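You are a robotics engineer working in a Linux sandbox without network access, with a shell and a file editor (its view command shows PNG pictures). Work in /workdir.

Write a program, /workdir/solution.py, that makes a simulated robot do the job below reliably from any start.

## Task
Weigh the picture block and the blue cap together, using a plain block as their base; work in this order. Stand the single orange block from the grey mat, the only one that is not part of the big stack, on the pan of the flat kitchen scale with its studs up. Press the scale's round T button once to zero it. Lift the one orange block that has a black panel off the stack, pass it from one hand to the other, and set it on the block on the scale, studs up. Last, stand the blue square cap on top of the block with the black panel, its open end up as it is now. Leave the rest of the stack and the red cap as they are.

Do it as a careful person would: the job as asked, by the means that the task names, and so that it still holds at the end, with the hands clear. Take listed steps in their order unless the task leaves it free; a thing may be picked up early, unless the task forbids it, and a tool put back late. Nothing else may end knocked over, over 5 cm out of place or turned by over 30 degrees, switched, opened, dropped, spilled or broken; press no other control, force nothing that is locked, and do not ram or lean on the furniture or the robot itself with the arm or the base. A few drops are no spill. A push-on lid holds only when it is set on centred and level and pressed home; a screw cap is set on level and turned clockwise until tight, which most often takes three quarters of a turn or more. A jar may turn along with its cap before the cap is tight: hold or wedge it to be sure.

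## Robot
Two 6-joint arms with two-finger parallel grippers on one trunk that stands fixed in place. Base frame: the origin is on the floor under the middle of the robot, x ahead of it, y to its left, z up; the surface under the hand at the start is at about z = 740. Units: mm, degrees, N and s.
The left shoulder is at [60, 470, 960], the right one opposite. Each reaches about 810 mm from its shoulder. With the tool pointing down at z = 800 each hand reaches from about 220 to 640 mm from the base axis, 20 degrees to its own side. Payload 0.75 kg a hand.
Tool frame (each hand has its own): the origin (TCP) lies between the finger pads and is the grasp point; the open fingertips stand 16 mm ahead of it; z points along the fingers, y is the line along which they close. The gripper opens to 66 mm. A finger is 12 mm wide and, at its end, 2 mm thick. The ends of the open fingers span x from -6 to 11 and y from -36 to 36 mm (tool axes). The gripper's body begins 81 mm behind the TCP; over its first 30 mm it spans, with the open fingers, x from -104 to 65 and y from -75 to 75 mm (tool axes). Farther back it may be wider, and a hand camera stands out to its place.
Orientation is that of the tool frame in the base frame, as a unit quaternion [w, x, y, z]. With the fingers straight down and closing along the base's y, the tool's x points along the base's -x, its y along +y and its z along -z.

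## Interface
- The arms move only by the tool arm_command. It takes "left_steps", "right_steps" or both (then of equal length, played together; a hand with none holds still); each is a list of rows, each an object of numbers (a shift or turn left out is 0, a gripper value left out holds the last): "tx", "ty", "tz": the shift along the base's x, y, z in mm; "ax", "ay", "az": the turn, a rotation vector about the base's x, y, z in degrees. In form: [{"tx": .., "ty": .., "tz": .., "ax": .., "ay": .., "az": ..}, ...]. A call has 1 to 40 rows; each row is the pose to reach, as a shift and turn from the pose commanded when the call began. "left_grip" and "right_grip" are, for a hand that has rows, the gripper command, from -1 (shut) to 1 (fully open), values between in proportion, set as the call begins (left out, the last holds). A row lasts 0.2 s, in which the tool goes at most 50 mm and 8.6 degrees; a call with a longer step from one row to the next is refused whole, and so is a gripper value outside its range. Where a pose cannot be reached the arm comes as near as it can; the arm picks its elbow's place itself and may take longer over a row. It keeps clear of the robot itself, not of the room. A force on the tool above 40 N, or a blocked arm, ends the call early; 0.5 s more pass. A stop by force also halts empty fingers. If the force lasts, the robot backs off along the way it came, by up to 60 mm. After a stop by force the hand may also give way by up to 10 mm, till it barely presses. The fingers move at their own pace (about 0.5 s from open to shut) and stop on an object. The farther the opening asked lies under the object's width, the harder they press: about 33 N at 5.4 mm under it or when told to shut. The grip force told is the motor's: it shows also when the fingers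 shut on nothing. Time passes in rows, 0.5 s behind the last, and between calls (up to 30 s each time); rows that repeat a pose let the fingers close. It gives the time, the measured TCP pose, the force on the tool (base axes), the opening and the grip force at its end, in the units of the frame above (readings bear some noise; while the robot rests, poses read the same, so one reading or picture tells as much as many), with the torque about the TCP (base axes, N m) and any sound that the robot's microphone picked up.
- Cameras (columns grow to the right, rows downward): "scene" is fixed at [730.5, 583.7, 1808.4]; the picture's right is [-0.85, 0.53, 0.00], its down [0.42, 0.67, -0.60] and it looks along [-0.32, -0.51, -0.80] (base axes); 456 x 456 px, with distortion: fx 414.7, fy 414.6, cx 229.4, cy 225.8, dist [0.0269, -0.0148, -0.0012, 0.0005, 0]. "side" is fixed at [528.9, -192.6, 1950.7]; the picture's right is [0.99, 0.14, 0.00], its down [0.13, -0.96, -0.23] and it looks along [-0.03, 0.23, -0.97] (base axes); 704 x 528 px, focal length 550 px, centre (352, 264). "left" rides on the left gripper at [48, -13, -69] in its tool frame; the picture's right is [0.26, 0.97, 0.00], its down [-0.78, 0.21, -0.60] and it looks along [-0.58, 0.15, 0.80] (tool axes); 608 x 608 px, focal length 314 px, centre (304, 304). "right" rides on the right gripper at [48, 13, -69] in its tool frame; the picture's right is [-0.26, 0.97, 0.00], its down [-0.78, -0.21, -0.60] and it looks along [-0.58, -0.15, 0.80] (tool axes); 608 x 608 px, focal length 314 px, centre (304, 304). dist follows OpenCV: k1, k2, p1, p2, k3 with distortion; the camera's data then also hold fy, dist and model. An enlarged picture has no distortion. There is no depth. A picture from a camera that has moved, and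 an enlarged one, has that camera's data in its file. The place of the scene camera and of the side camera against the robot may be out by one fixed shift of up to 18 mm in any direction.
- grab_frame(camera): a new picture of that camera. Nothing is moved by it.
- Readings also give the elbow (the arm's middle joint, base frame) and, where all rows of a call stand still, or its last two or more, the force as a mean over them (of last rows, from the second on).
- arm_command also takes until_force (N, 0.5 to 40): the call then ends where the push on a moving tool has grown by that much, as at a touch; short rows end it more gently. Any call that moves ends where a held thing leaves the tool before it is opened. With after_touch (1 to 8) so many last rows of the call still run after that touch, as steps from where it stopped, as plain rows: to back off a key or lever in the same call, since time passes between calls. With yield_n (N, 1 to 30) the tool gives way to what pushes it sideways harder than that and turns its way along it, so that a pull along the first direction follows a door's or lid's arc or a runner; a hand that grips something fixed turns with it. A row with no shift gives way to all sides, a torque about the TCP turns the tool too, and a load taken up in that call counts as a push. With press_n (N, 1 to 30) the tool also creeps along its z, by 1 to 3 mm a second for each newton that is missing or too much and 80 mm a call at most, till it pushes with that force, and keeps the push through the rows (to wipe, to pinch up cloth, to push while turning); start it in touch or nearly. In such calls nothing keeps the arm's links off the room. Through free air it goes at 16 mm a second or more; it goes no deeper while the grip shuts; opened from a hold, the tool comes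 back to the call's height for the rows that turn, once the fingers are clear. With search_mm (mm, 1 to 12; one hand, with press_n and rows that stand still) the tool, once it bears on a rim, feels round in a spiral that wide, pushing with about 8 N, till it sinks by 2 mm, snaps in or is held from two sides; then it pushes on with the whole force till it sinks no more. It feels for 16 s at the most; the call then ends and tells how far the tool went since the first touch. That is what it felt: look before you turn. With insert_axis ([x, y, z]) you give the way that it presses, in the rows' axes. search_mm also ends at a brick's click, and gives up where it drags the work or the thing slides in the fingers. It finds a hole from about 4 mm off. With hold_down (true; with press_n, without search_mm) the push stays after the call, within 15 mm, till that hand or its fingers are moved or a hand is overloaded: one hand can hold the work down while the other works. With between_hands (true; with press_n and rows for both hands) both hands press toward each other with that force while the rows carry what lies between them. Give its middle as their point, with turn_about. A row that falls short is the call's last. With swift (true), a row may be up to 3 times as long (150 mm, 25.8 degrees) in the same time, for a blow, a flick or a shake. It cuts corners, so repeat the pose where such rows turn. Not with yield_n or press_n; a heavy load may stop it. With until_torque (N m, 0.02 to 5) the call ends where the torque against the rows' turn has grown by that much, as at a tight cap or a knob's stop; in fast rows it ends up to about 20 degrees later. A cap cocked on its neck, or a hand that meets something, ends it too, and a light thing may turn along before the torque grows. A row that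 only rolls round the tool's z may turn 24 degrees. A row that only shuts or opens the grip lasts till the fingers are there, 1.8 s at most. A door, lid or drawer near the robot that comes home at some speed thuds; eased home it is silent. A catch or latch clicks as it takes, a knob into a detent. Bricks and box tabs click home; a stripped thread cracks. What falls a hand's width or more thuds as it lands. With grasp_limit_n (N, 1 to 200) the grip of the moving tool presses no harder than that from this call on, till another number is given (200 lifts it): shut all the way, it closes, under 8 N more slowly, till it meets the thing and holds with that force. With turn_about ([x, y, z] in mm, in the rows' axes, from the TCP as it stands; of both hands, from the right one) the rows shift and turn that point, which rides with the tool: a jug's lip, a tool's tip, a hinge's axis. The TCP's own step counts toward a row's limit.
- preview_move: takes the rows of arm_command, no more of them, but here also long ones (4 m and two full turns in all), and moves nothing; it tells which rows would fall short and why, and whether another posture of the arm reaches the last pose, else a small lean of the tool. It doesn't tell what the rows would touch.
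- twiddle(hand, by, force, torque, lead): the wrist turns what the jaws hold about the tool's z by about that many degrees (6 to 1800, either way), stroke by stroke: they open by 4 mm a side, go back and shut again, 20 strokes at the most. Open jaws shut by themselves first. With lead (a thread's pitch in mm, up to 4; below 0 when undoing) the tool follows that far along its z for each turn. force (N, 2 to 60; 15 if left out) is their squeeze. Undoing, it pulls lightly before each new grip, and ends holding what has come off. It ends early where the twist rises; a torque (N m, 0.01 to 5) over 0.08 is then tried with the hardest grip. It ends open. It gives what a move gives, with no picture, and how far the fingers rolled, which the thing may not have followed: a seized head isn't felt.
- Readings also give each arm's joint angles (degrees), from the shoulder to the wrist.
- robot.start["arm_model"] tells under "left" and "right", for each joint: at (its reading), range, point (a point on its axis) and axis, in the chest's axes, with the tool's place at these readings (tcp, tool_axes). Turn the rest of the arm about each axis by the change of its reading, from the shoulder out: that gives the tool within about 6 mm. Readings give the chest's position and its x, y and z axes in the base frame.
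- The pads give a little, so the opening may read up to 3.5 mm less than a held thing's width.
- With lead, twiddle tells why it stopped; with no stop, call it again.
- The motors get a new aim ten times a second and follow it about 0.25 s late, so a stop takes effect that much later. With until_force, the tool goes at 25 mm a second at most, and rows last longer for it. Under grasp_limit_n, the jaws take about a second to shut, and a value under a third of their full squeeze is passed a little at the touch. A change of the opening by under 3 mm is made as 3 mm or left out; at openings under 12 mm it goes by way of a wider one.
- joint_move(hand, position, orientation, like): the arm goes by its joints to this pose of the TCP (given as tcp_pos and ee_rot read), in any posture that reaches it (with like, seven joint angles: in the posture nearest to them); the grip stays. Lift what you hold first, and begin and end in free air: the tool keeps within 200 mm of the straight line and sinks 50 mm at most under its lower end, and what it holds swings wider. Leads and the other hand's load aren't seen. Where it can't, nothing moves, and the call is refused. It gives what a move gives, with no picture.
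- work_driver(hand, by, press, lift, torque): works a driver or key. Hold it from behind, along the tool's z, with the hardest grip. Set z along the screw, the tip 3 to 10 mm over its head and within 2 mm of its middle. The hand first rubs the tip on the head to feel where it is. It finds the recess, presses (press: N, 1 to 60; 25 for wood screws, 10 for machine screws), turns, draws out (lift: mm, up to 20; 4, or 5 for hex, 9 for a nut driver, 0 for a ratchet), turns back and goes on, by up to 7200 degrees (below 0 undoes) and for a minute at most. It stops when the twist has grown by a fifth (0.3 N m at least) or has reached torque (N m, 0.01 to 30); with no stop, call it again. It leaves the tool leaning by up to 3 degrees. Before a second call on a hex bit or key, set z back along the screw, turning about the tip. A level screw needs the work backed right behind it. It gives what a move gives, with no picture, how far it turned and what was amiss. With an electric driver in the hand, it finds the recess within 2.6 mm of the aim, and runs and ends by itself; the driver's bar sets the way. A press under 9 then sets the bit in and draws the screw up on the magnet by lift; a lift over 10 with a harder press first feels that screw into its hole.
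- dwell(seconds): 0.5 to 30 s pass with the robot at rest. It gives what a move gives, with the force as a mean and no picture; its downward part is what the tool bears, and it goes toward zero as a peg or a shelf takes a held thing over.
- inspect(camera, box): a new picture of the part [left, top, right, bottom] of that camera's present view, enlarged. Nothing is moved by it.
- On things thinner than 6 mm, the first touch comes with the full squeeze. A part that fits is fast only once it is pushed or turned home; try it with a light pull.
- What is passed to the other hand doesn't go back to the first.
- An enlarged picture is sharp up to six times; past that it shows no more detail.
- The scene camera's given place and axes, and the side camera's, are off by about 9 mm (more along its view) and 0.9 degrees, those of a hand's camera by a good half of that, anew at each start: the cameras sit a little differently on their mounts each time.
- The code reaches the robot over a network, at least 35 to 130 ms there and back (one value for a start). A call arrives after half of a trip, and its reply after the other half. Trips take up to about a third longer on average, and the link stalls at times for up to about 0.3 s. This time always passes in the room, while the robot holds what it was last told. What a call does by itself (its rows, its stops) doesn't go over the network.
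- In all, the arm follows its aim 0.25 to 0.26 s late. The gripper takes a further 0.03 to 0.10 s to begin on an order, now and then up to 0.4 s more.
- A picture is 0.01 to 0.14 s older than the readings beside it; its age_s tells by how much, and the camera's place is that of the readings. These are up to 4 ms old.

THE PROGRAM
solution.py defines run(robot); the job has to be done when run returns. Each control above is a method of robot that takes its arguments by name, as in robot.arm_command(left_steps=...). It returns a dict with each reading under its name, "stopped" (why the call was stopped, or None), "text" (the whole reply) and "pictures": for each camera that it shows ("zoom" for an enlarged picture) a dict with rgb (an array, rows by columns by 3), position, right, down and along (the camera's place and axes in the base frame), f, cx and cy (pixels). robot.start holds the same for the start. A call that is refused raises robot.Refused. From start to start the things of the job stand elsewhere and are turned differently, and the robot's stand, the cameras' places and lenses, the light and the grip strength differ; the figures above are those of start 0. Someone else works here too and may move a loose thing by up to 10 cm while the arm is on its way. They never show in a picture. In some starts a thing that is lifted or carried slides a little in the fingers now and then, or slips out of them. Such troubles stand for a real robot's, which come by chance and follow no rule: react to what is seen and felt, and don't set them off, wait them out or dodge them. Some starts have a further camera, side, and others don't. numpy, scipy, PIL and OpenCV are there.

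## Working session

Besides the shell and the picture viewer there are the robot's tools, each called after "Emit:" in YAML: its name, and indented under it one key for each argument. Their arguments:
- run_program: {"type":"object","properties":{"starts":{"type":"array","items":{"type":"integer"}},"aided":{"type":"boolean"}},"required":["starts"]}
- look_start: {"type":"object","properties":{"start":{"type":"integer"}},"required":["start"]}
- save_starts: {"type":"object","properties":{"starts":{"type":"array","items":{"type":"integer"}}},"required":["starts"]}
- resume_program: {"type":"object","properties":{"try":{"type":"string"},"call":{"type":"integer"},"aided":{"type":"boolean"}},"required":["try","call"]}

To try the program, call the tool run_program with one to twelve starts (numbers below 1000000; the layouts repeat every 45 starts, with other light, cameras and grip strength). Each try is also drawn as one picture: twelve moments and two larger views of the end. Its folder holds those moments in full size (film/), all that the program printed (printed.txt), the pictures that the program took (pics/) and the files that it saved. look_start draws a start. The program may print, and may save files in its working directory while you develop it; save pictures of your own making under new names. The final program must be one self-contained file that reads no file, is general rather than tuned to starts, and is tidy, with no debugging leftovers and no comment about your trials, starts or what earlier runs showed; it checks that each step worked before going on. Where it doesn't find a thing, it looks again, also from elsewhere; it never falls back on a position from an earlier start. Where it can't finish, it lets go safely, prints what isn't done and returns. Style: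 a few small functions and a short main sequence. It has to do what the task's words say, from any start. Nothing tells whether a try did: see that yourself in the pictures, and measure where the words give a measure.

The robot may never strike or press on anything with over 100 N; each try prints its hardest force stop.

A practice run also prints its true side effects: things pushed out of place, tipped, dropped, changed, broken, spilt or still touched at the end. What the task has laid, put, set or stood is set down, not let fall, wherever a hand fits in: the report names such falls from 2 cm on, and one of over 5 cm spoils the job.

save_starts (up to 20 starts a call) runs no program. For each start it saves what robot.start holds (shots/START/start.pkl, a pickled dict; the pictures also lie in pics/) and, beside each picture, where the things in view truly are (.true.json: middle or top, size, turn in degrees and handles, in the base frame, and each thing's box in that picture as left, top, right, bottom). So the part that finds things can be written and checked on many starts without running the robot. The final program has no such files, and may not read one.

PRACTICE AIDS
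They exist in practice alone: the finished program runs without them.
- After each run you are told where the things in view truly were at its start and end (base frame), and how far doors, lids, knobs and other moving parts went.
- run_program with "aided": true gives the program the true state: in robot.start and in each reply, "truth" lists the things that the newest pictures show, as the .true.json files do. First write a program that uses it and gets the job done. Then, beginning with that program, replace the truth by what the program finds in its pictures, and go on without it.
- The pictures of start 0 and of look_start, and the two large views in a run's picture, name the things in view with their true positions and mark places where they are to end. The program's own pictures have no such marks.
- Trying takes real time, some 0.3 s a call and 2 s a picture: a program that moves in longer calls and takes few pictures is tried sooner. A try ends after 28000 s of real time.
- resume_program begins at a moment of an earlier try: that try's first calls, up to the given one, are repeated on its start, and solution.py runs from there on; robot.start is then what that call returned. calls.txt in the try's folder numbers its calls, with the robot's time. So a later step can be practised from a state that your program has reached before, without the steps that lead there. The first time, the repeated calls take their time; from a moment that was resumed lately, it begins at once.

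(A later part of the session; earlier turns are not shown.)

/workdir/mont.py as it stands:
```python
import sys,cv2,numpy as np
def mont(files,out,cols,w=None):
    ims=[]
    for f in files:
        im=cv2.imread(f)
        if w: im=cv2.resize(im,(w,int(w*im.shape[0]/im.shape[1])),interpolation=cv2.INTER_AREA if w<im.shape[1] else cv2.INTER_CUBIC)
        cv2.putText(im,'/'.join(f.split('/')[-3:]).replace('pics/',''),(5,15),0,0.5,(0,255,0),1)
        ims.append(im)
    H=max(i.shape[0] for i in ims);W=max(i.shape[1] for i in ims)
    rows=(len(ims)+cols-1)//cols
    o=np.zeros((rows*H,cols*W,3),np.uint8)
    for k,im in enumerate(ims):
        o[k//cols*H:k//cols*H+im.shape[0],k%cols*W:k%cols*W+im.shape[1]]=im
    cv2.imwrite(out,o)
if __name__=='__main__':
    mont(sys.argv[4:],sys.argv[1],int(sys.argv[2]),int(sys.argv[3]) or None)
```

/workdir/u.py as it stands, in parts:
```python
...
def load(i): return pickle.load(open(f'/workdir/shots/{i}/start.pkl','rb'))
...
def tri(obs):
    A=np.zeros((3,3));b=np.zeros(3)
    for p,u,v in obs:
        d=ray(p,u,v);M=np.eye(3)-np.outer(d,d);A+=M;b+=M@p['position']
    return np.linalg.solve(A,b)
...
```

View /workdir/v/a.png

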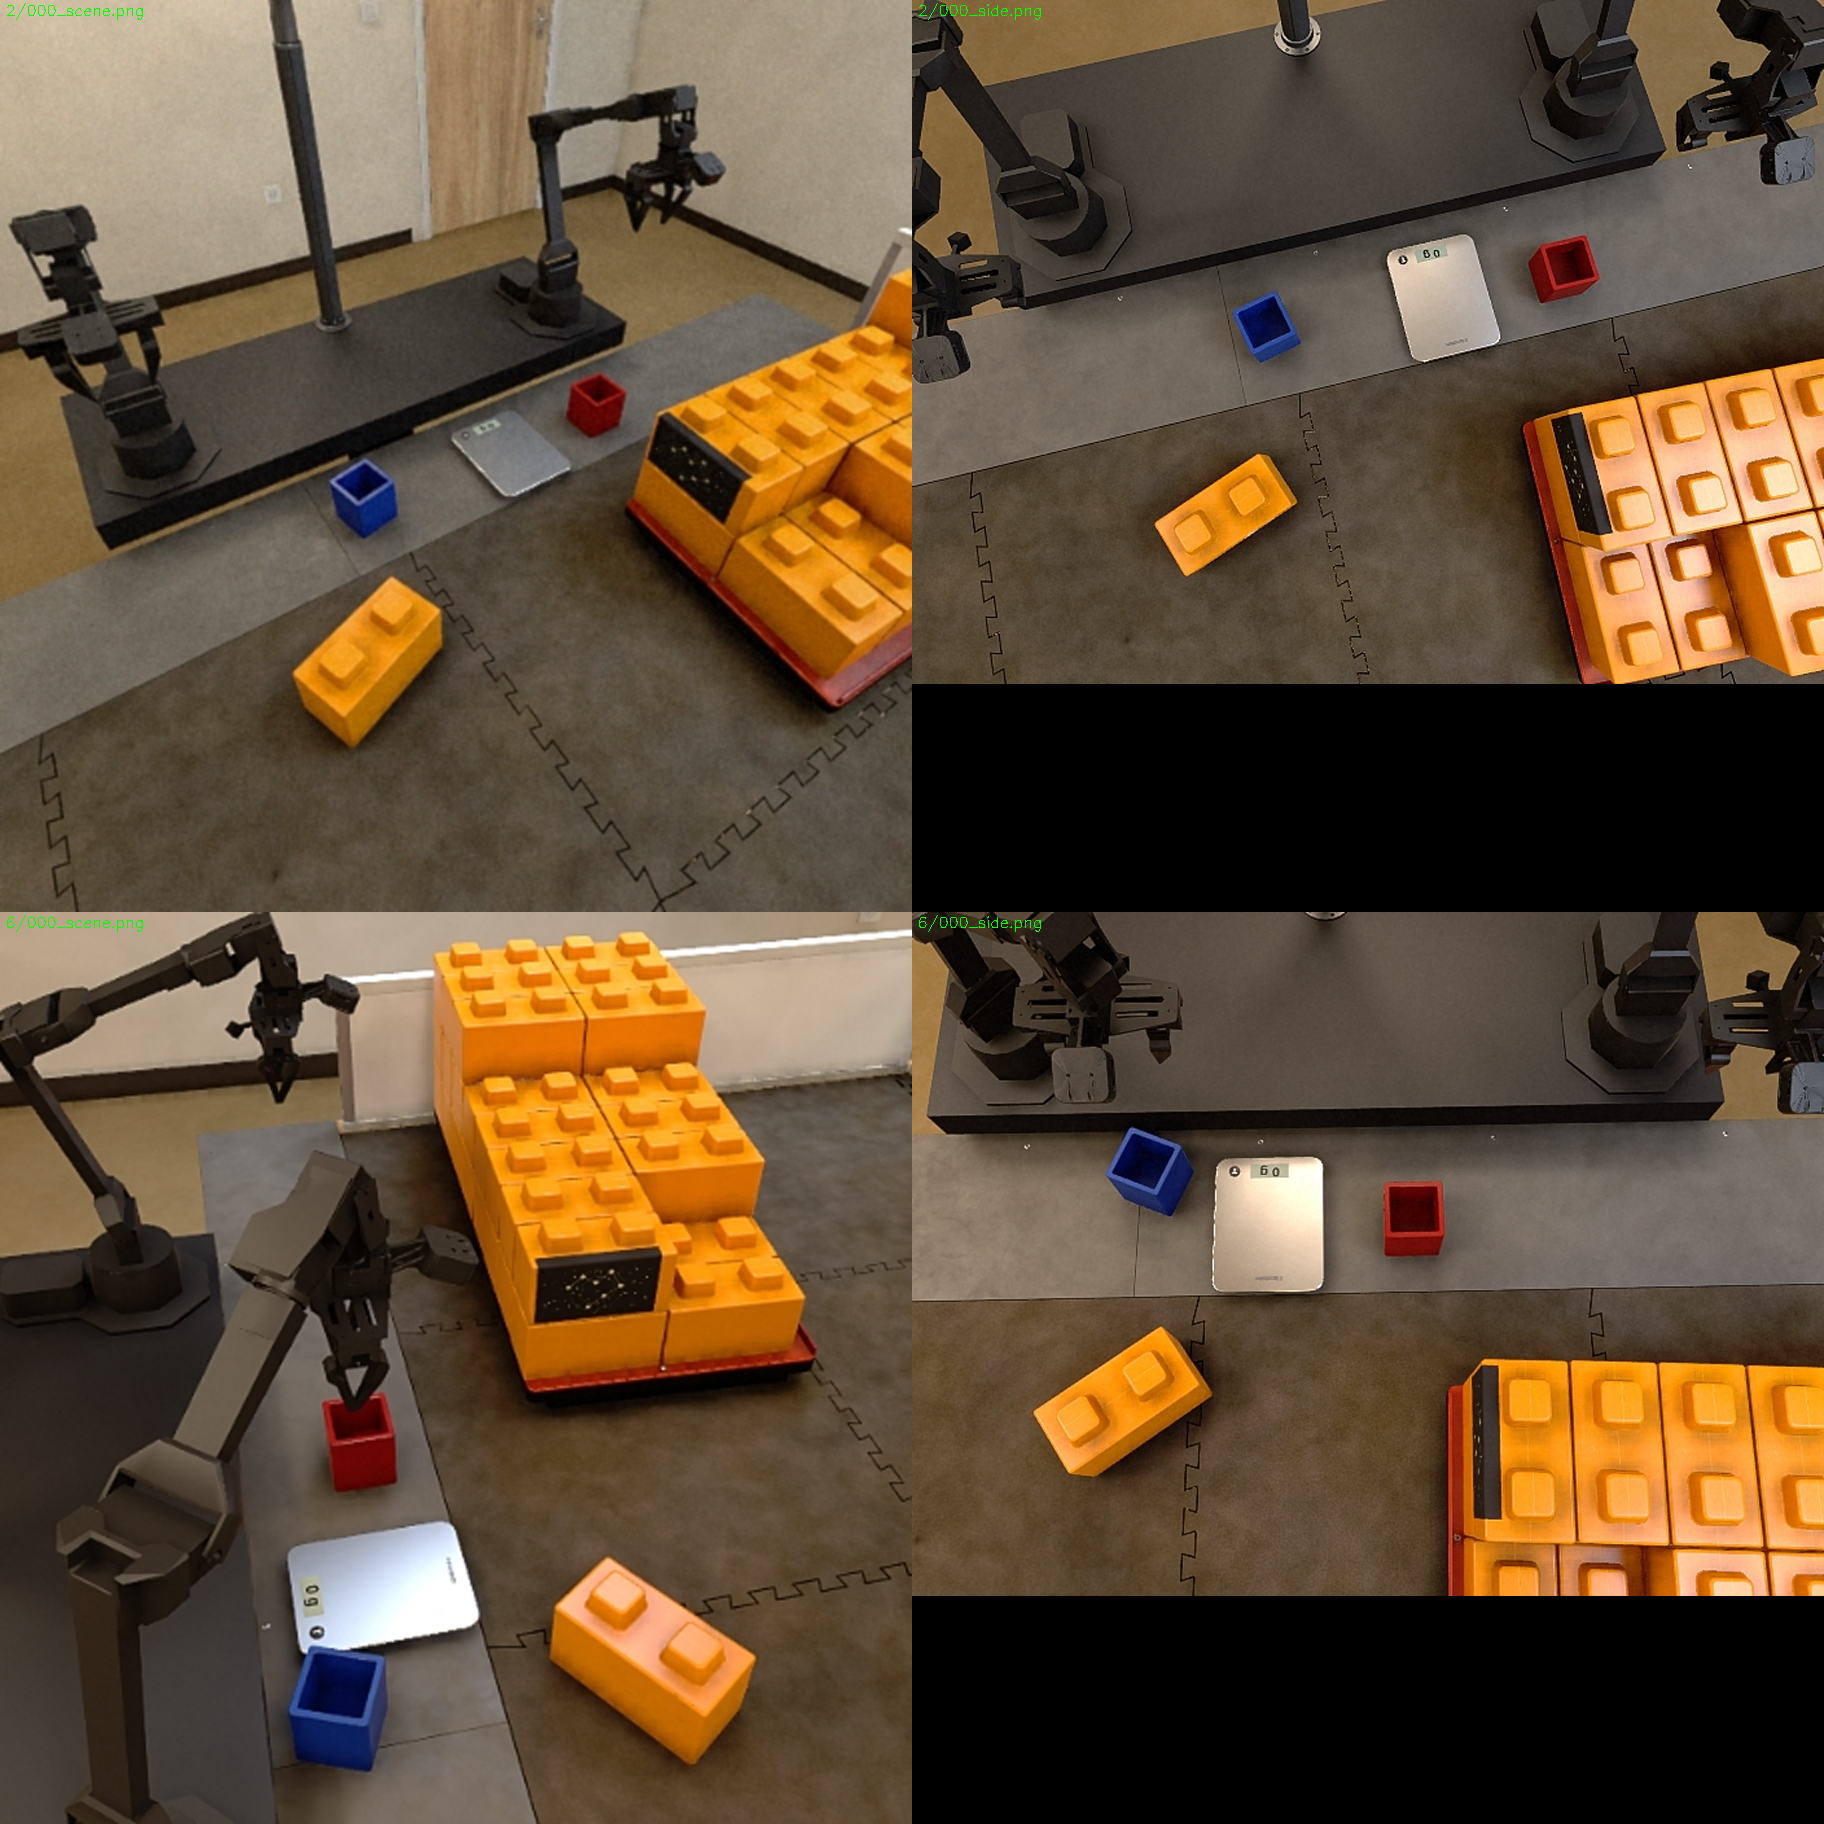

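```bash
cd /workdir; python3 -c "
from u import *
s=load(2)['pictures']
k=912/704
print(tri([(s['scene'],312.5,160),(s['side'],754/k,148/k)]))
print(tri([(s['scene'],312.5,169),(s['side'],738/k,163/k)]))
print(tri([(s['scene'],167,161),(s['side'],386/k,38/k)]))
"
cat > x_lib.py <<'E'
import numpy as np, pickle, time
from scipy.spatial.transform import Rotation as Rot
def rot(axis,deg): return Rot.from_euler(axis,deg,degrees=True).as_matrix()
def pose(p=(0,0,0),R=np.eye(3)):
    T=np.eye(4);T[:3,:3]=R;T[:3,3]=p;return T
def rv(R): return Rot.from_matrix(R).as_rotvec(degrees=True)
def unrv(v): return Rot.from_rotvec(v,degrees=True).as_matrix()
L1,L2,L3,OFF=305.9,300.0,199.7,11.25
SH={'left':np.array([60,470,960.]),'right':np.array([60,-470,960.])}
def ik(h,T):
    w=T[:3,3]-L3*T[:3,2]-SH[h]
    a=np.degrees(np.arctan2(w[1],w[0]));r=np.hypot(w[0],w[1]);d=np.hypot(r,w[2])
    if d>L1+L2-.5: return None
    ph=np.degrees(np.arctan2(r,w[2])-np.arccos((L1**2+d*d-L2**2)/(2*L1*d)))
    ps=np.degrees(np.arctan2(r,w[2])+np.arccos((L2**2+d*d-L1**2)/(2*L2*d)))
    M=(rot('z',a)@rot('y',ps)).T@T[:3,:3]
    q=Rot.from_matrix(M).as_euler('ZYZ',degrees=True)
    return np.array([a,ph-OFF,ps-ph+OFF,*q])
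def fk(h,q):
    A=rot('z',q[0]);B=A@rot('y',q[1]+OFF);C=A@rot('y',q[1]+q[2]);R=C@rot('ZYZ',q[3:])
    return pose(SH[h]+L1*B[:,2]+L2*C[:,2]+L3*R[:,2],R)
def toolR(heading,tilt,roll=0): return rot('z',heading)@rot('y',180-tilt)@rot('z',roll)
class Bot:
    def __init__(s,robot): s.r=robot; s.s=robot.start; s.truth=robot.start.get('truth'); s.n=0
    def T(s,h):
        return pose(s.s[h+'_tcp_pos'],Rot.from_quat(s.s[h+'_ee_rot'],scalar_first=True).as_matrix())
    def q(s,h):
        q=np.array(s.s[h+'_joint angles'])[[0,1,3,4,5,6]]
        return q*([-1,1,1,-1,1,-1] if h=='left' else 1)
    def cmd(s,h,Ts,**kw):
        for i in range(0,len(Ts),40):
            T0=s.T(h) if i==0 else Ts[i-1]
            rows=[]
            for T in Ts[i:i+40]:
                d=T[:3,3]-T0[:3,3];a=rv(T[:3,:3]@T0[:3,:3].T)
                rows.append(dict(zip(('tx','ty','tz','ax','ay','az'),map(float,[*d,*a]))))
            s.s=s.r.arm_command(**{h+'_steps':rows},**kw)
        o=s.s;T=s.T(h)
        print(h,'t',o['time'],'pos',T[:3,3],'err',np.round(T[:3,3]-Ts[-1][:3,3],1),np.round(rv(T[:3,:3]@Ts[-1][:3,:3].T),1),'F',o[h+'_wrist_force'],'w',o[h+'_gripper_width'],o[h+'_grasp_force'],o['stopped'],[ (k,o[k]) for k in o if not(k.startswith(('left_','right_','chest')) or k in('stopped','text','time','truth','pictures') or 'joints allow' in k)])
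    def line(s,h,T,mm=25,deg=5,hold=1,**kw):
        T0=s.T(h);d=T[:3,3]-T0[:3,3];a=rv(T[:3,:3]@T0[:3,:3].T)
        n=int(max(np.linalg.norm(d)/mm,np.linalg.norm(a)/deg))+1
        s.cmd(h,[pose(T0[:3,3]+d*t,unrv(a*t)@T0[:3,:3]) for t in list(np.arange(1,n+1)/n)+[1]*hold],**kw)
    def go(s,h,T,**kw):
        q0=s.q(h);q1=ik(h,T);print('go',h,np.round(q1))
        n=int(np.abs(q1-q0).max()/3.5)+2
        s.cmd(h,[fk(h,q0+(q1-q0)*t) for t in list(np.arange(1,n+1)/n)+[1]],**kw)
    def grip(s,h,g,**kw): s.cmd(h,[s.T(h)]*4,**{h+'_grip':g},**kw)
    def pic(s,cam,box=None):
        o=s.r.grab_frame(camera=cam) if box is None else s.r.inspect(camera=cam,box=[int(b) for b in box])
        if 'truth' in o: s.truth=o['truth']
        return list(o['pictures'].values())[0]
    def thing(s,n):
        t=[t for t in s.truth if t['name']==n]
        return min(t,key=lambda t:t.get('centre',t.get('top'))[1]) if t else None
    def zoom(s,cam,P,mm):
        p=s.r.start['pictures'][cam];d=np.array(P)-p['position'];z=d@p['along']
        u,v=p['cx']+p['f']*(d@p['right'])/z,p['cy']+p['f']*(d@p['down'])/z;r=mm*p['f']/z
        return s.pic(cam,[u-r,v-r,u+r,v+r])
def camlook(h,eye,at,up=(0,0,1)):
    sg=-1 if h=='left' else 1
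    r=np.array([-.2568*sg,.9665,0]);al=np.array([-.5773,-.1534*sg,.802]);al/=np.linalg.norm(al);dn=np.cross(al,r)
    C=pose([48,13*sg,-69],np.c_[r,dn,al])
    z=np.array(at,float)-eye;z/=np.linalg.norm(z);x=np.cross(up,z);x/=np.linalg.norm(x)
    return pose(eye,np.c_[x,np.cross(z,x),z])@np.linalg.inv(C)
E
cat > x1.py <<'E'
def run(robot):
    b=Bot(robot);h='right'
    print(b.q(h),ik(h,b.T(h)),fk(h,b.q(h))-b.T(h))
    t=b.thing('block');a=t['yaw']+90
    a=(a+90)%180-90
    B=pose([*t['centre'][:2],740],rot('z',a))
    G=B@pose([-50.7,0,118],toolR(0,45))
    b.go(h,pose([0,0,60])@G@pose([0,0,-100]));b.line(h,pose([0,0,60])@G@pose([0,0,-100]))
    b.pic(h)
    b.line(h,pose([0,0,10])@G@pose([0,0,-50]));b.line(h,pose([0,0,10])@G@pose([0,0,-50]))
    b.pic(h)
    b.line(h,pose([0,0,10])@G,mm=10);b.pic(h);b.zoom('scene',G[:3,3],130);b.zoom('side',G[:3,3],130)
    print(b.thing('block'))
E
cat x_lib.py x1.py > solution.py
```

```text
[155.50825892 618.48919851 795.32091179]
[166.10047318 609.61134206 752.09884468]
[-237.57259372    6.48848957  778.63955268]
```

Emit:
run_program:
  starts: [24]
  aided: true

```text
start 24: the program ran to its end; ended at 11 s after 10 calls; force stops 0; side effects: none; picture: runs/004_start24/film.png
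truly, at the start (base frame, mm): block middle [641.0, -268.0, 803.0], turned 84.0 degrees; scale pan top [398.0, 88.0, 758.0], turned -90.0 degrees; scale tare button middle [294.0, 33.0, 759.0], slid to -0.0 (shut 0.0, open 2.0); star block middle [744.0, 233.0, 962.0], turned -93.0 degrees; cap marker middle [282.0, -115.0, 787.0], turned -92.0 degrees; cap marker middle [390.0, 308.0, 787.0], turned -90.0 degrees
truly, at the end (base frame, mm): block middle [641.0, -268.0, 803.0], turned 84.0 degrees; scale pan top [398.0, 88.0, 758.0], turned -90.0 degrees; scale tare button middle [294.0, 33.0, 759.0], slid to -0.0 (shut 0.0, open 2.0); star block middle [744.0, 233.0, 962.0], turned -93.0 degrees; cap marker middle [282.0, -115.0, 787.0], turned -92.0 degrees; cap marker middle [390.0, 308.0, 787.0], turned -90.0 degrees; scale middle [380.0, 88.0, 749.0], turned -90.0 degrees
truly, parts that move: scale tare button slides from 0 (shut) to 2 (open) mm: -0 at the start, -0 to -0 on the way, -0 at the end
[ 0.000e+00 -1.930e+01  9.070e+01 -1.000e-01  1.089e+02 -2.000e-01] [-4.72507692e-02 -1.92678570e+01  9.07487457e+01 -1.21756275e-01
  1.08862636e+02 -2.00860751e-01] [[-1.98561604e-06 -9.27939744e-04  7.61510580e-04 -1.52576286e-01]
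 [-9.31329218e-04 -1.64205089e-06  3.54748321e-04  2.70249446e-01]
 [-7.60695509e-04  3.58096346e-04 -4.92632155e-06  3.76537851e-01]
 [ 0.00000000e+00  0.00000000e+00  0.00000000e+00  0.00000000e+00]]
go right [ 36.  11. 101. -46.  41.  70.]
right t 5.2 pos [ 519.1 -256.5  988.7] err [-1.2 -1.2 -0. ] [-0.1 -0.2 -0.4] F [1.3, -0.1, 5.7] w 65.9 0.0 None []
right t 6.3 pos [ 519.1 -255.5  986.7] err [-1.2 -0.2 -2. ] [-0.2  0.  -0. ] F [-5.3, -2.6, 2.5] w 65.9 0.1 None []
right t 8.0 pos [ 553.3 -258.   901.5] err [-2.1  1.  -1.9] [-0.4  0.4  0.1] F [-11.4, -6.1, 3.6] w 65.9 0.2 None []
right t 9.0 pos [ 557.  -259.4  903.2] err [ 1.6 -0.4 -0.2] [ 0.3 -0.3  0.1] F [-2.2, -1.7, 4.2] w 65.9 0.0 None []
right t 11.0 pos [ 587.7 -263.3  867.9] err [-2.9 -0.6 -0.1] [0.1 0.2 0.1] F [-11.7, -5.3, 4.6] w 65.9 0.1 None []
{'name': 'block', 'centre': [641.0, -268.0, 803.0], 'size': [101.0, 203.0, 127.0], 'yaw': 84.0, 'tilt': 0, 'foot_top_z': [740.0, 867.0]}
```

```bash
cd /workdir; python3 mont.py v/a.png 3 600 $(ls runs/004_start24/pics/*.png | grep -v 000_)
```

```text
(no output)
```

View /workdir/v/a.png

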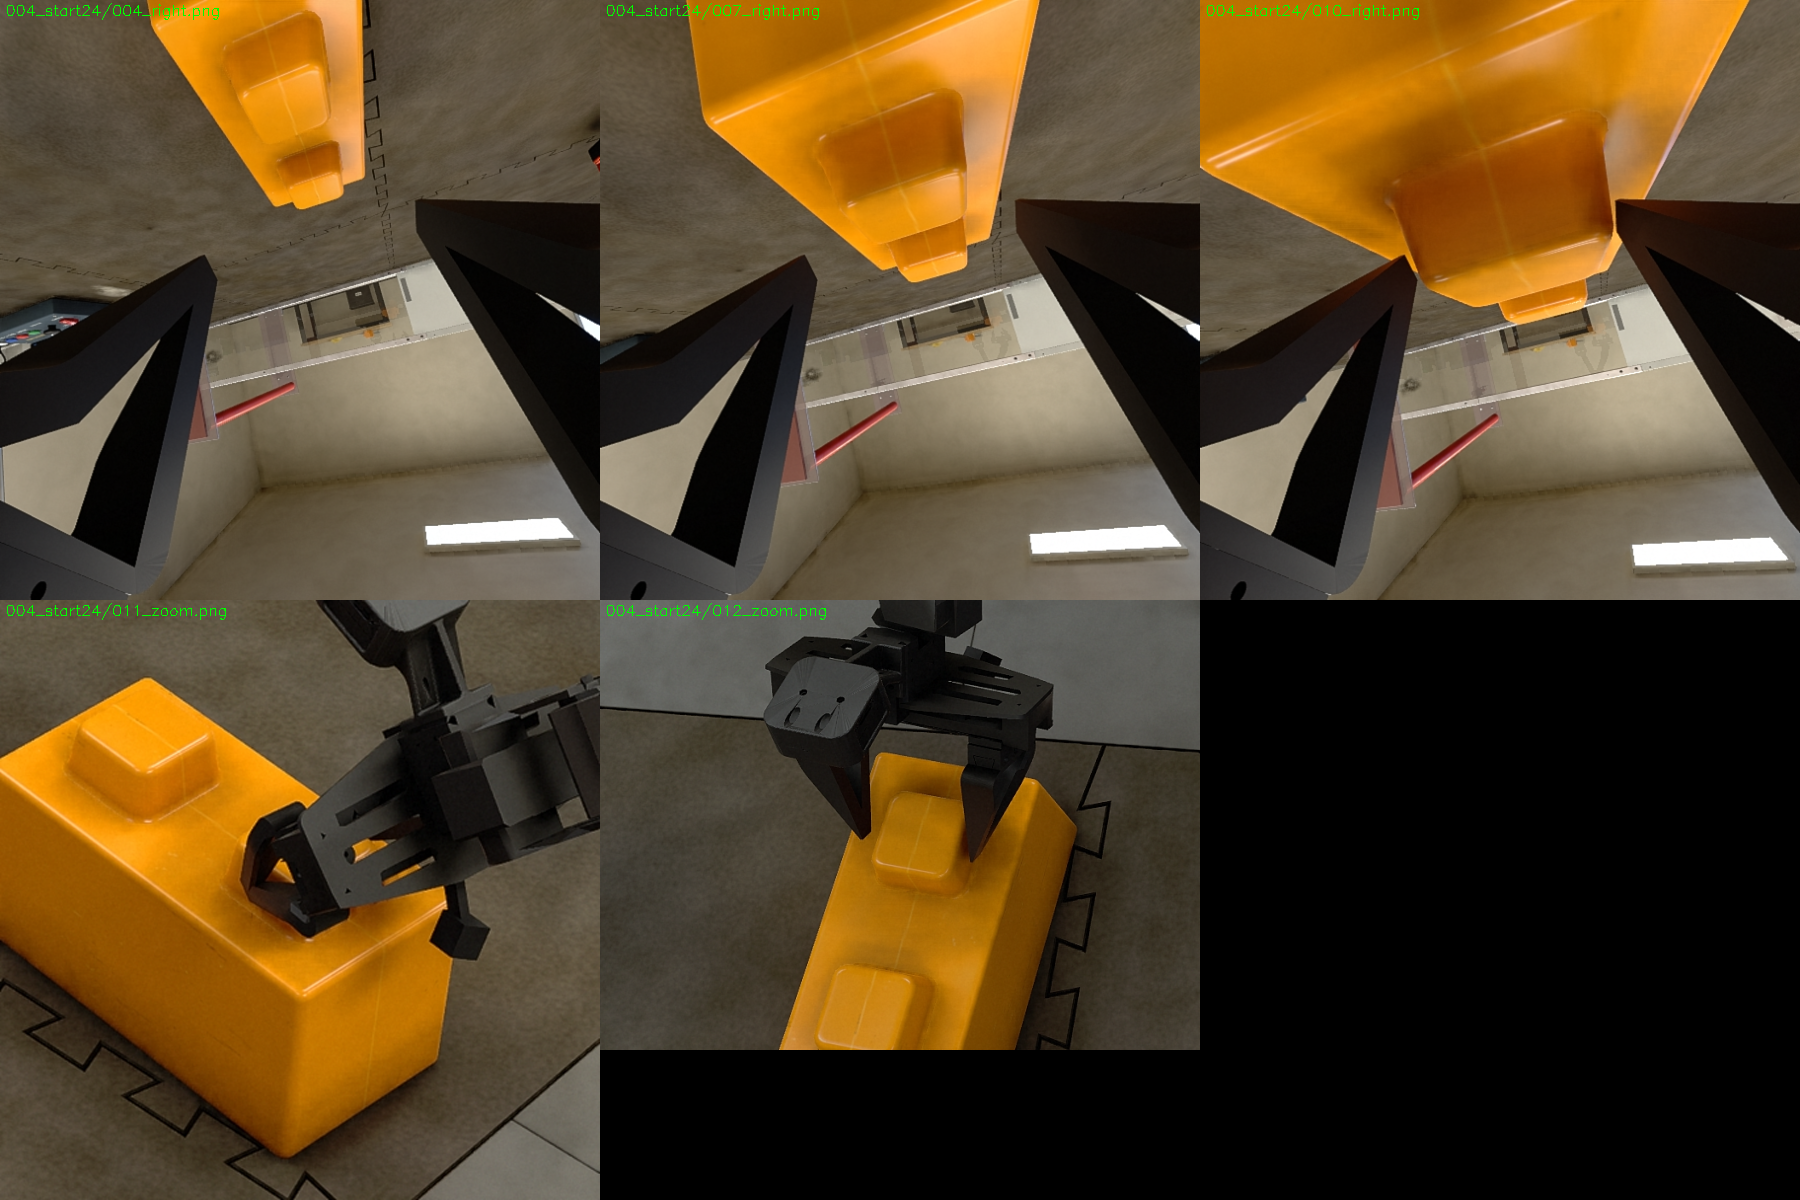

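```bash
cd /workdir; cat > x1.py <<'E'
def run(robot):
    b=Bot(robot);h='right'
    t=b.thing('block');a=t['yaw']+90
    a=(a+90)%180-90
    B=pose([*t['centre'][:2],740],rot('z',a))
    G=B@pose([-50.7,0,118],toolR(0,45))
    b.go(h,pose([0,0,60])@G@pose([0,0,-100]))
    b.line(h,pose([0,0,10])@G@pose([0,0,-50]))
    b.line(h,pose([0,0,10])@G,mm=10)
    b.line(h,pose([0,0,-15])@G,mm=3,until_force=6)
    b.pic(h);b.zoom('scene',G[:3,3],70)
    b.line(h,pose([0,0,2])@b.T(h))
    b.grip(h,-1);b.pic(h);b.zoom('scene',G[:3,3],70);print(b.thing('block'))
    b.line(h,pose([0,0,40])@b.T(h),mm=10);b.pic(h);b.zoom('scene',G[:3,3],150);print(b.thing('block'))
    b.line(h,pose([0,0,120])@b.T(h),mm=20);b.pic(h);print(b.thing('block'))
    b.go(h,pose([350,-100,1100],toolR(80,45)));b.pic(h);print(b.thing('block'))
    b.line(h,pose([350,-100,1130],toolR(80,90)));b.pic(h);print(b.thing('block'))
    b.line(h,pose([350,-100,1130],toolR(80,130)));b.pic(h);print(b.thing('block'))
    b.go('left',camlook('left',np.array([380,230,1060]),[370,0,1080]));b.pic('left');b.pic('scene');b.pic('side')
    b.go('left',camlook('left',np.array([380,200,980]),[370,0,1080]));b.pic('left')
    print(b.thing('block'))
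E
cat x_lib.py x1.py > solution.py
```

```text
(no output)
```

Emit:
run_program:
  starts: [24]
  aided: true

```text
start 24: the program ran to its end; ended at 41 s after 27 calls; force stops 0; side effects: block moved tipped; block moved is still touched; picture: runs/005_start24/film.png
truly, at the start (base frame, mm): block middle [641.0, -268.0, 803.0], turned 84.0 degrees; scale pan top [398.0, 88.0, 758.0], turned -90.0 degrees; scale tare button middle [294.0, 33.0, 759.0], slid to -0.0 (shut 0.0, open 2.0); star block middle [744.0, 233.0, 962.0], turned -93.0 degrees; cap marker middle [282.0, -115.0, 787.0], turned -92.0 degrees; cap marker middle [390.0, 308.0, 787.0], turned -90.0 degrees
truly, at the end (base frame, mm): block middle [370.0, -25.0, 1144.0], turned 169.0 degrees; scale pan top [398.0, 88.0, 758.0], turned -90.0 degrees; scale tare button middle [294.0, 33.0, 759.0], slid to -0.0 (shut 0.0, open 2.0); star block middle [744.0, 233.0, 962.0], turned -93.0 degrees; cap marker middle [282.0, -115.0, 787.0], turned -92.0 degrees; scale middle [380.0, 88.0, 749.0], turned -90.0 degrees; cap marker middle [390.0, 308.0, 787.0], turned -90.0 degrees; block middle [743.0, 233.0, 860.0], turned -93.0 degrees; block middle [747.0, 336.0, 962.0], turned -93.0 degrees
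truly, parts that move: scale tare button slides from 0 (shut) to 2 (open) mm: -0 at the start, -0 to -0 on the way, -0 at the end
 -2.4, -1.5] w 65.9 0.2 stopped in row 5 (right hand): the force on the tool changed by as much as was asked; the commanded pose now lies on the row's line, as far along as the tool got [('stopped in row 5 (right hand)', "the force on the tool changed by as much as was asked; the commanded pose now lies on the row's line, as far along as the tool got")]
right t 11.9 pos [ 590.7 -262.6  862.2] err [-0.3  0.  -1.9] [ 0.1  0.5 -0.2] F [-4.1, -2.7, -1.2] w 65.9 0.1 None []
right t 13.5 pos [ 590.9 -262.4  862.5] err [0.2 0.2 0.3] [ 0.2  0.2 -0.2] F [4.1, 3.3, 0.5] w 53.1 33.2 None []
{'name': 'block', 'centre': [641.0, -269.0, 804.0], 'size': [101.0, 203.0, 127.0], 'yaw': 84.0, 'tilt': 1, 'foot_top_z': [740.0, 868.0]}
right t 15.6 pos [ 587.2 -264.7  881.9] err [ -3.7  -2.3 -20.6] [-0.8  1.9 -0.1] F [1.0, 0.0, -12.1] w 53.1 32.8 None []
{'name': 'block', 'centre': [636.0, -272.0, 823.0], 'size': [101.0, 203.0, 127.0], 'yaw': 84.0, 'tilt': 2, 'foot_top_z': [756.0, 889.0]}
right t 18.0 pos [ 593.9 -260.9 1000.5] err [ 6.7  3.8 -1.4] [0.  0.1 0. ] F [1.0, 1.6, -10.8] w 53.1 33.2 None []
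{'name': 'block', 'centre': [643.0, -266.0, 941.0], 'size': [101.0, 203.0, 127.0], 'yaw': 84.0, 'tilt': 3, 'foot_top_z': [872.0, 1009.0]}
go right [ 41.  -1.  95.  34.  53. -51.]
right t 25.1 pos [ 356.6  -97.8 1113.9] err [ 6.6  2.2 13.9] [ 1.2  3.4 -0.3] F [11.0, 8.9, -0.1] w 52.5 31.8 None []
{'name': 'block', 'centre': [361.0, -48.0, 1054.0], 'size': [101.0, 203.0, 127.0], 'yaw': 169.0, 'tilt': 7, 'foot_top_z': [978.0, 1131.0]}
right t 27.9 pos [ 344.7 -101.5 1148. ] err [-5.3 -1.5 18. ] [ 1.7 -1.9 -0.6] F [-1.6, 1.3, 4.9] w 52.5 31.3 None []
{'name': 'block', 'centre': [364.0, -30.0, 1119.0], 'size': [101.0, 203.0, 127.0], 'yaw': 168.0, 'tilt': 21, 'foot_top_z': [1024.0, 1215.0]}
right t 30.5 pos [ 349.5 -101.  1127. ] err [-0.5 -1.  -3. ] [-0.7  1.2 -0.3] F [-8.5, -8.4, 3.9] w 52.5 31.0 None []
{'name': 'block', 'centre': [370.0, -26.0, 1144.0], 'size': [101.0, 203.0, 127.0], 'yaw': 169.0, 'tilt': 54, 'foot_top_z': [1023.0, 1265.0]}
go left [-26.   2. 104. -62.  62. 108.]
left t 37.8 pos [ 375.   146.6 1066.3] err [-1.6  1.4  0.3] [-0.1  0.3 -0.3] F [1.0, 1.4, 5.0] w 65.9 0.1 None []
go left [-25.  13. 116. -96.  67. 143.]
left t 41.2 pos [ 377.5  120.9 1017.4] err [ 1.1 -2.5  0.6] [ 0.2 -0.3  0.3] F [0.5, -2.6, 5.8] w 65.9 0.1 None []
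{'name': 'block', 'centre': [370.0, -25.0, 1144.0], 'size': [101.0, 203.0, 127.0], 'yaw': 169.0, 'tilt': 53, 'foot_top_z': [1023.0, 1264.0]}
```

```bash
cd /workdir; head -5 runs/005_start24/printed.txt | cut -c1-200; python3 mont.py v/a.png 4 480 $(ls runs/005_start24/pics/*.png | grep -v 000_)
```

```text
go right [ 36.  11. 101. -46.  41.  70.]
right t 5.2 pos [ 519.1 -256.5  988.7] err [-1.2 -1.2 -0. ] [-0.1 -0.2 -0.4] F [1.3, -0.1, 5.7] w 65.9 0.0 None []
right t 6.9 pos [ 551.9 -258.5  900.2] err [-3.5  0.5 -3.2] [-0.2  0.5  0.2] F [-12.0, -6.1, 3.3] w 65.9 0.1 None []
right t 8.9 pos [ 588.7 -263.5  867.3] err [-1.9 -0.8 -0.7] [-0.2 -0.1 -0.2] F [-12.6, -6.5, 5.2] w 65.9 0.0 None []
right t 10.6 pos [ 591.  -262.6  862.1] err [ 0.4  0.1 19.1] [-0.8 -0.2  0.7] F [-1.5, -2.4, -1.5] w 65.9 0.2 stopped in row 5 (right hand): the force on the tool changed by as much as was asked; the 
```

View /workdir/v/a.png

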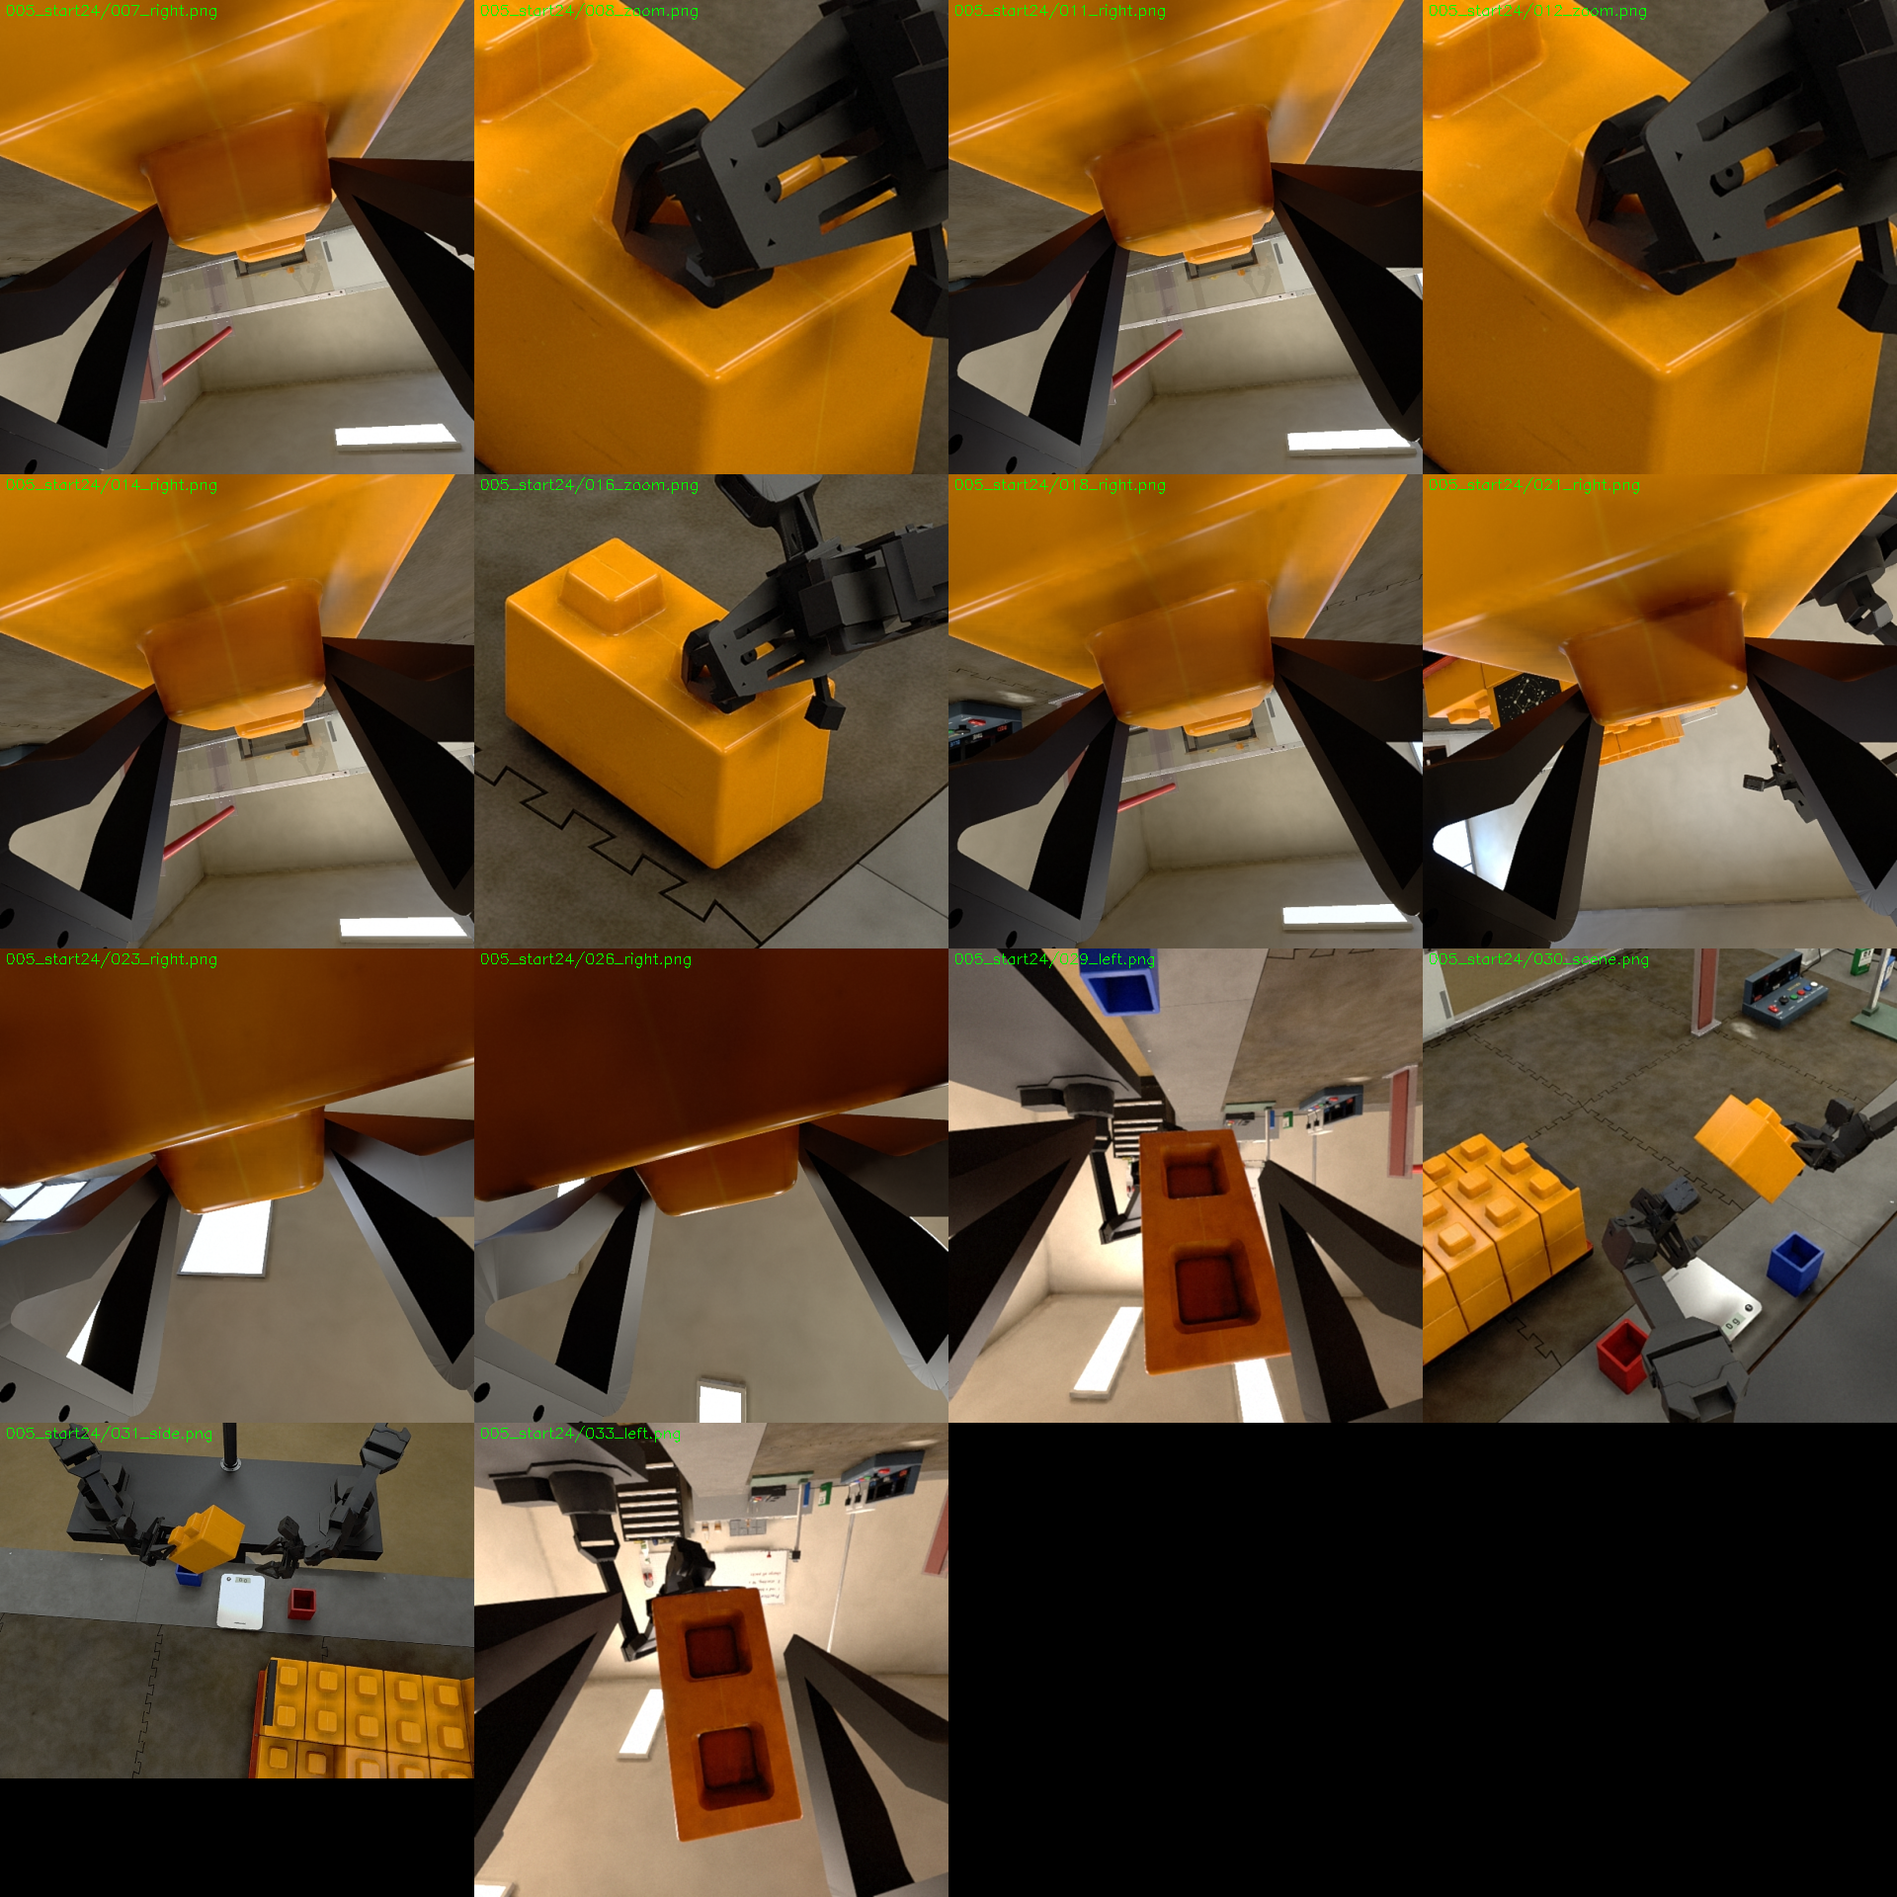

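```bash
cd /workdir; cat > x1.py <<'E'
def run(robot):
    b=Bot(robot);h='right'
    G=pose([400,-100,1000],toolR(0,0))
    b.go(h,G);b.line(h,G)
    b.go('left',camlook('left',np.array([400,300,1050]),[400,-100,1050]));p=b.pic('left');
    b.pic('left',[204,204,404,404])
    print(b.T('right'))
    G=pose([400,-100,1000],toolR(90,0))
    b.go(h,G);b.line(h,G);b.pic('left',[204,204,404,404]);print(b.T('right'))
    b.pic(h)
    b.grip(h,0);b.pic(h);
    b.grip(h,-1);b.pic(h);b.pic('left',[204,204,404,404]);b.pic(h,[254,180,354,280])
E
cat x_lib.py x1.py > solution.py
```

```text
(no output)
```

Emit:
run_program:
  starts: [24]
  aided: true

```text
start 24: the program ran to its end; ended at 24 s after 15 calls; force stops 0; side effects: none; picture: runs/006_start24/film.png
truly, at the start (base frame, mm): block middle [641.0, -268.0, 803.0], turned 84.0 degrees; scale pan top [398.0, 88.0, 758.0], turned -90.0 degrees; scale tare button middle [294.0, 33.0, 759.0], slid to -0.0 (shut 0.0, open 2.0); star block middle [744.0, 233.0, 962.0], turned -93.0 degrees; cap marker middle [282.0, -115.0, 787.0], turned -92.0 degrees; cap marker middle [390.0, 308.0, 787.0], turned -90.0 degrees
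truly, at the end (base frame, mm): block middle [641.0, -268.0, 803.0], turned 84.0 degrees; scale pan top [398.0, 88.0, 758.0], turned -90.0 degrees; scale tare button middle [294.0, 33.0, 759.0], slid to -0.0 (shut 0.0, open 2.0); star block middle [744.0, 233.0, 962.0], turned -93.0 degrees; cap marker middle [282.0, -115.0, 787.0], turned -92.0 degrees; cap marker middle [390.0, 308.0, 787.0], turned -90.0 degrees; scale middle [380.0, 88.0, 749.0], turned -90.0 degrees; block middle [747.0, 336.0, 962.0], turned -93.0 degrees; block middle [743.0, 233.0, 860.0], turned -93.0 degrees; block middle [748.0, 335.0, 860.0], turned -93.0 degrees; block middle [752.0, 439.0, 962.0], turned -93.0 degrees
truly, parts that move: scale tare button slides from 0 (shut) to 2 (open) mm: -0 at the start, -0 to -0 on the way, -0 at the end
go right [47. 30. 58. -0. 92. 47.]
right t 4.0 pos [ 398.  -101.7  997.5] err [-2.  -1.7 -2.5] [-0.6  0.3 -0. ] F [-3.5, -5.5, 0.7] w 65.9 0.0 None []
right t 5.1 pos [399.6 -99.7 999.3] err [-0.4  0.3 -0.7] [-0.2 -0.2 -0. ] F [-9.0, -9.4, -1.9] w 65.9 0.1 None []
go left [-16.   1. 106. -57.  67. 110.]
left t 12.5 pos [ 399.   217.5 1050.5] err [-1.2  2.5  1.8] [-0.1  0.3  0.1] F [1.2, 1.3, 5.9] w 65.9 0.1 None []
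[[-9.99992e-01  3.99998e-06  3.99998e-03  4.00000e+02]
 [-3.99998e-06  9.99998e-01 -1.99999e-03 -9.94000e+01]
 [-3.99998e-03 -1.99999e-03 -9.99990e-01  9.99100e+02]
 [ 0.00000e+00  0.00000e+00  0.00000e+00  1.00000e+00]]
go right [ 47.  30.  58.   0.  92. -43.]
right t 19.0 pos [ 399.4  -98.5 1000.5] err [-0.6  1.5  0.5] [0.2 1.4 0. ] F [-14.3, -14.7, -5.7] w 65.9 0.0 None []
right t 20.0 pos [ 402.3 -100.3  995. ] err [ 2.3 -0.3 -5. ] [-0.5  0.6  0. ] F [8.2, 8.8, 6.1] w 65.9 0.0 None []
[[ 4.80120990e-05 -9.99935984e-01 -1.13148513e-02  4.02300000e+02]
 [-9.99963991e-01  4.80120990e-05 -8.48613851e-03 -1.00300000e+02]
 [ 8.48613851e-03  1.13148513e-02 -9.99899975e-01  9.95000000e+02]
 [ 0.00000000e+00  0.00000000e+00  0.00000000e+00  1.00000000e+00]]
right t 21.9 pos [ 401.9 -100.7  994.2] err [-0.4 -0.4 -0.8] [0. 0. 0.] F [6.4, 6.1, 2.7] w 33.0 0.0 None []
right t 23.6 pos [ 401.9 -100.8  994.2] err [ 0.  -0.1  0. ] [-0.1 -0.1  0. ] F [2.9, 1.2, 0.3] w 0.0 26.1 None []
```

```bash
cd /workdir; cat > last.sh <<'E'
#!/bin/bash
d=${3:-$(ls -d runs/* | tail -1)}
python3 mont.py v/a.png ${1:-4} ${2:-480} $(ls $d/pics/*.png | grep -v 000_)
E
chmod +x last.sh; ./last.sh 3 608
```

```text
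(no output)
```

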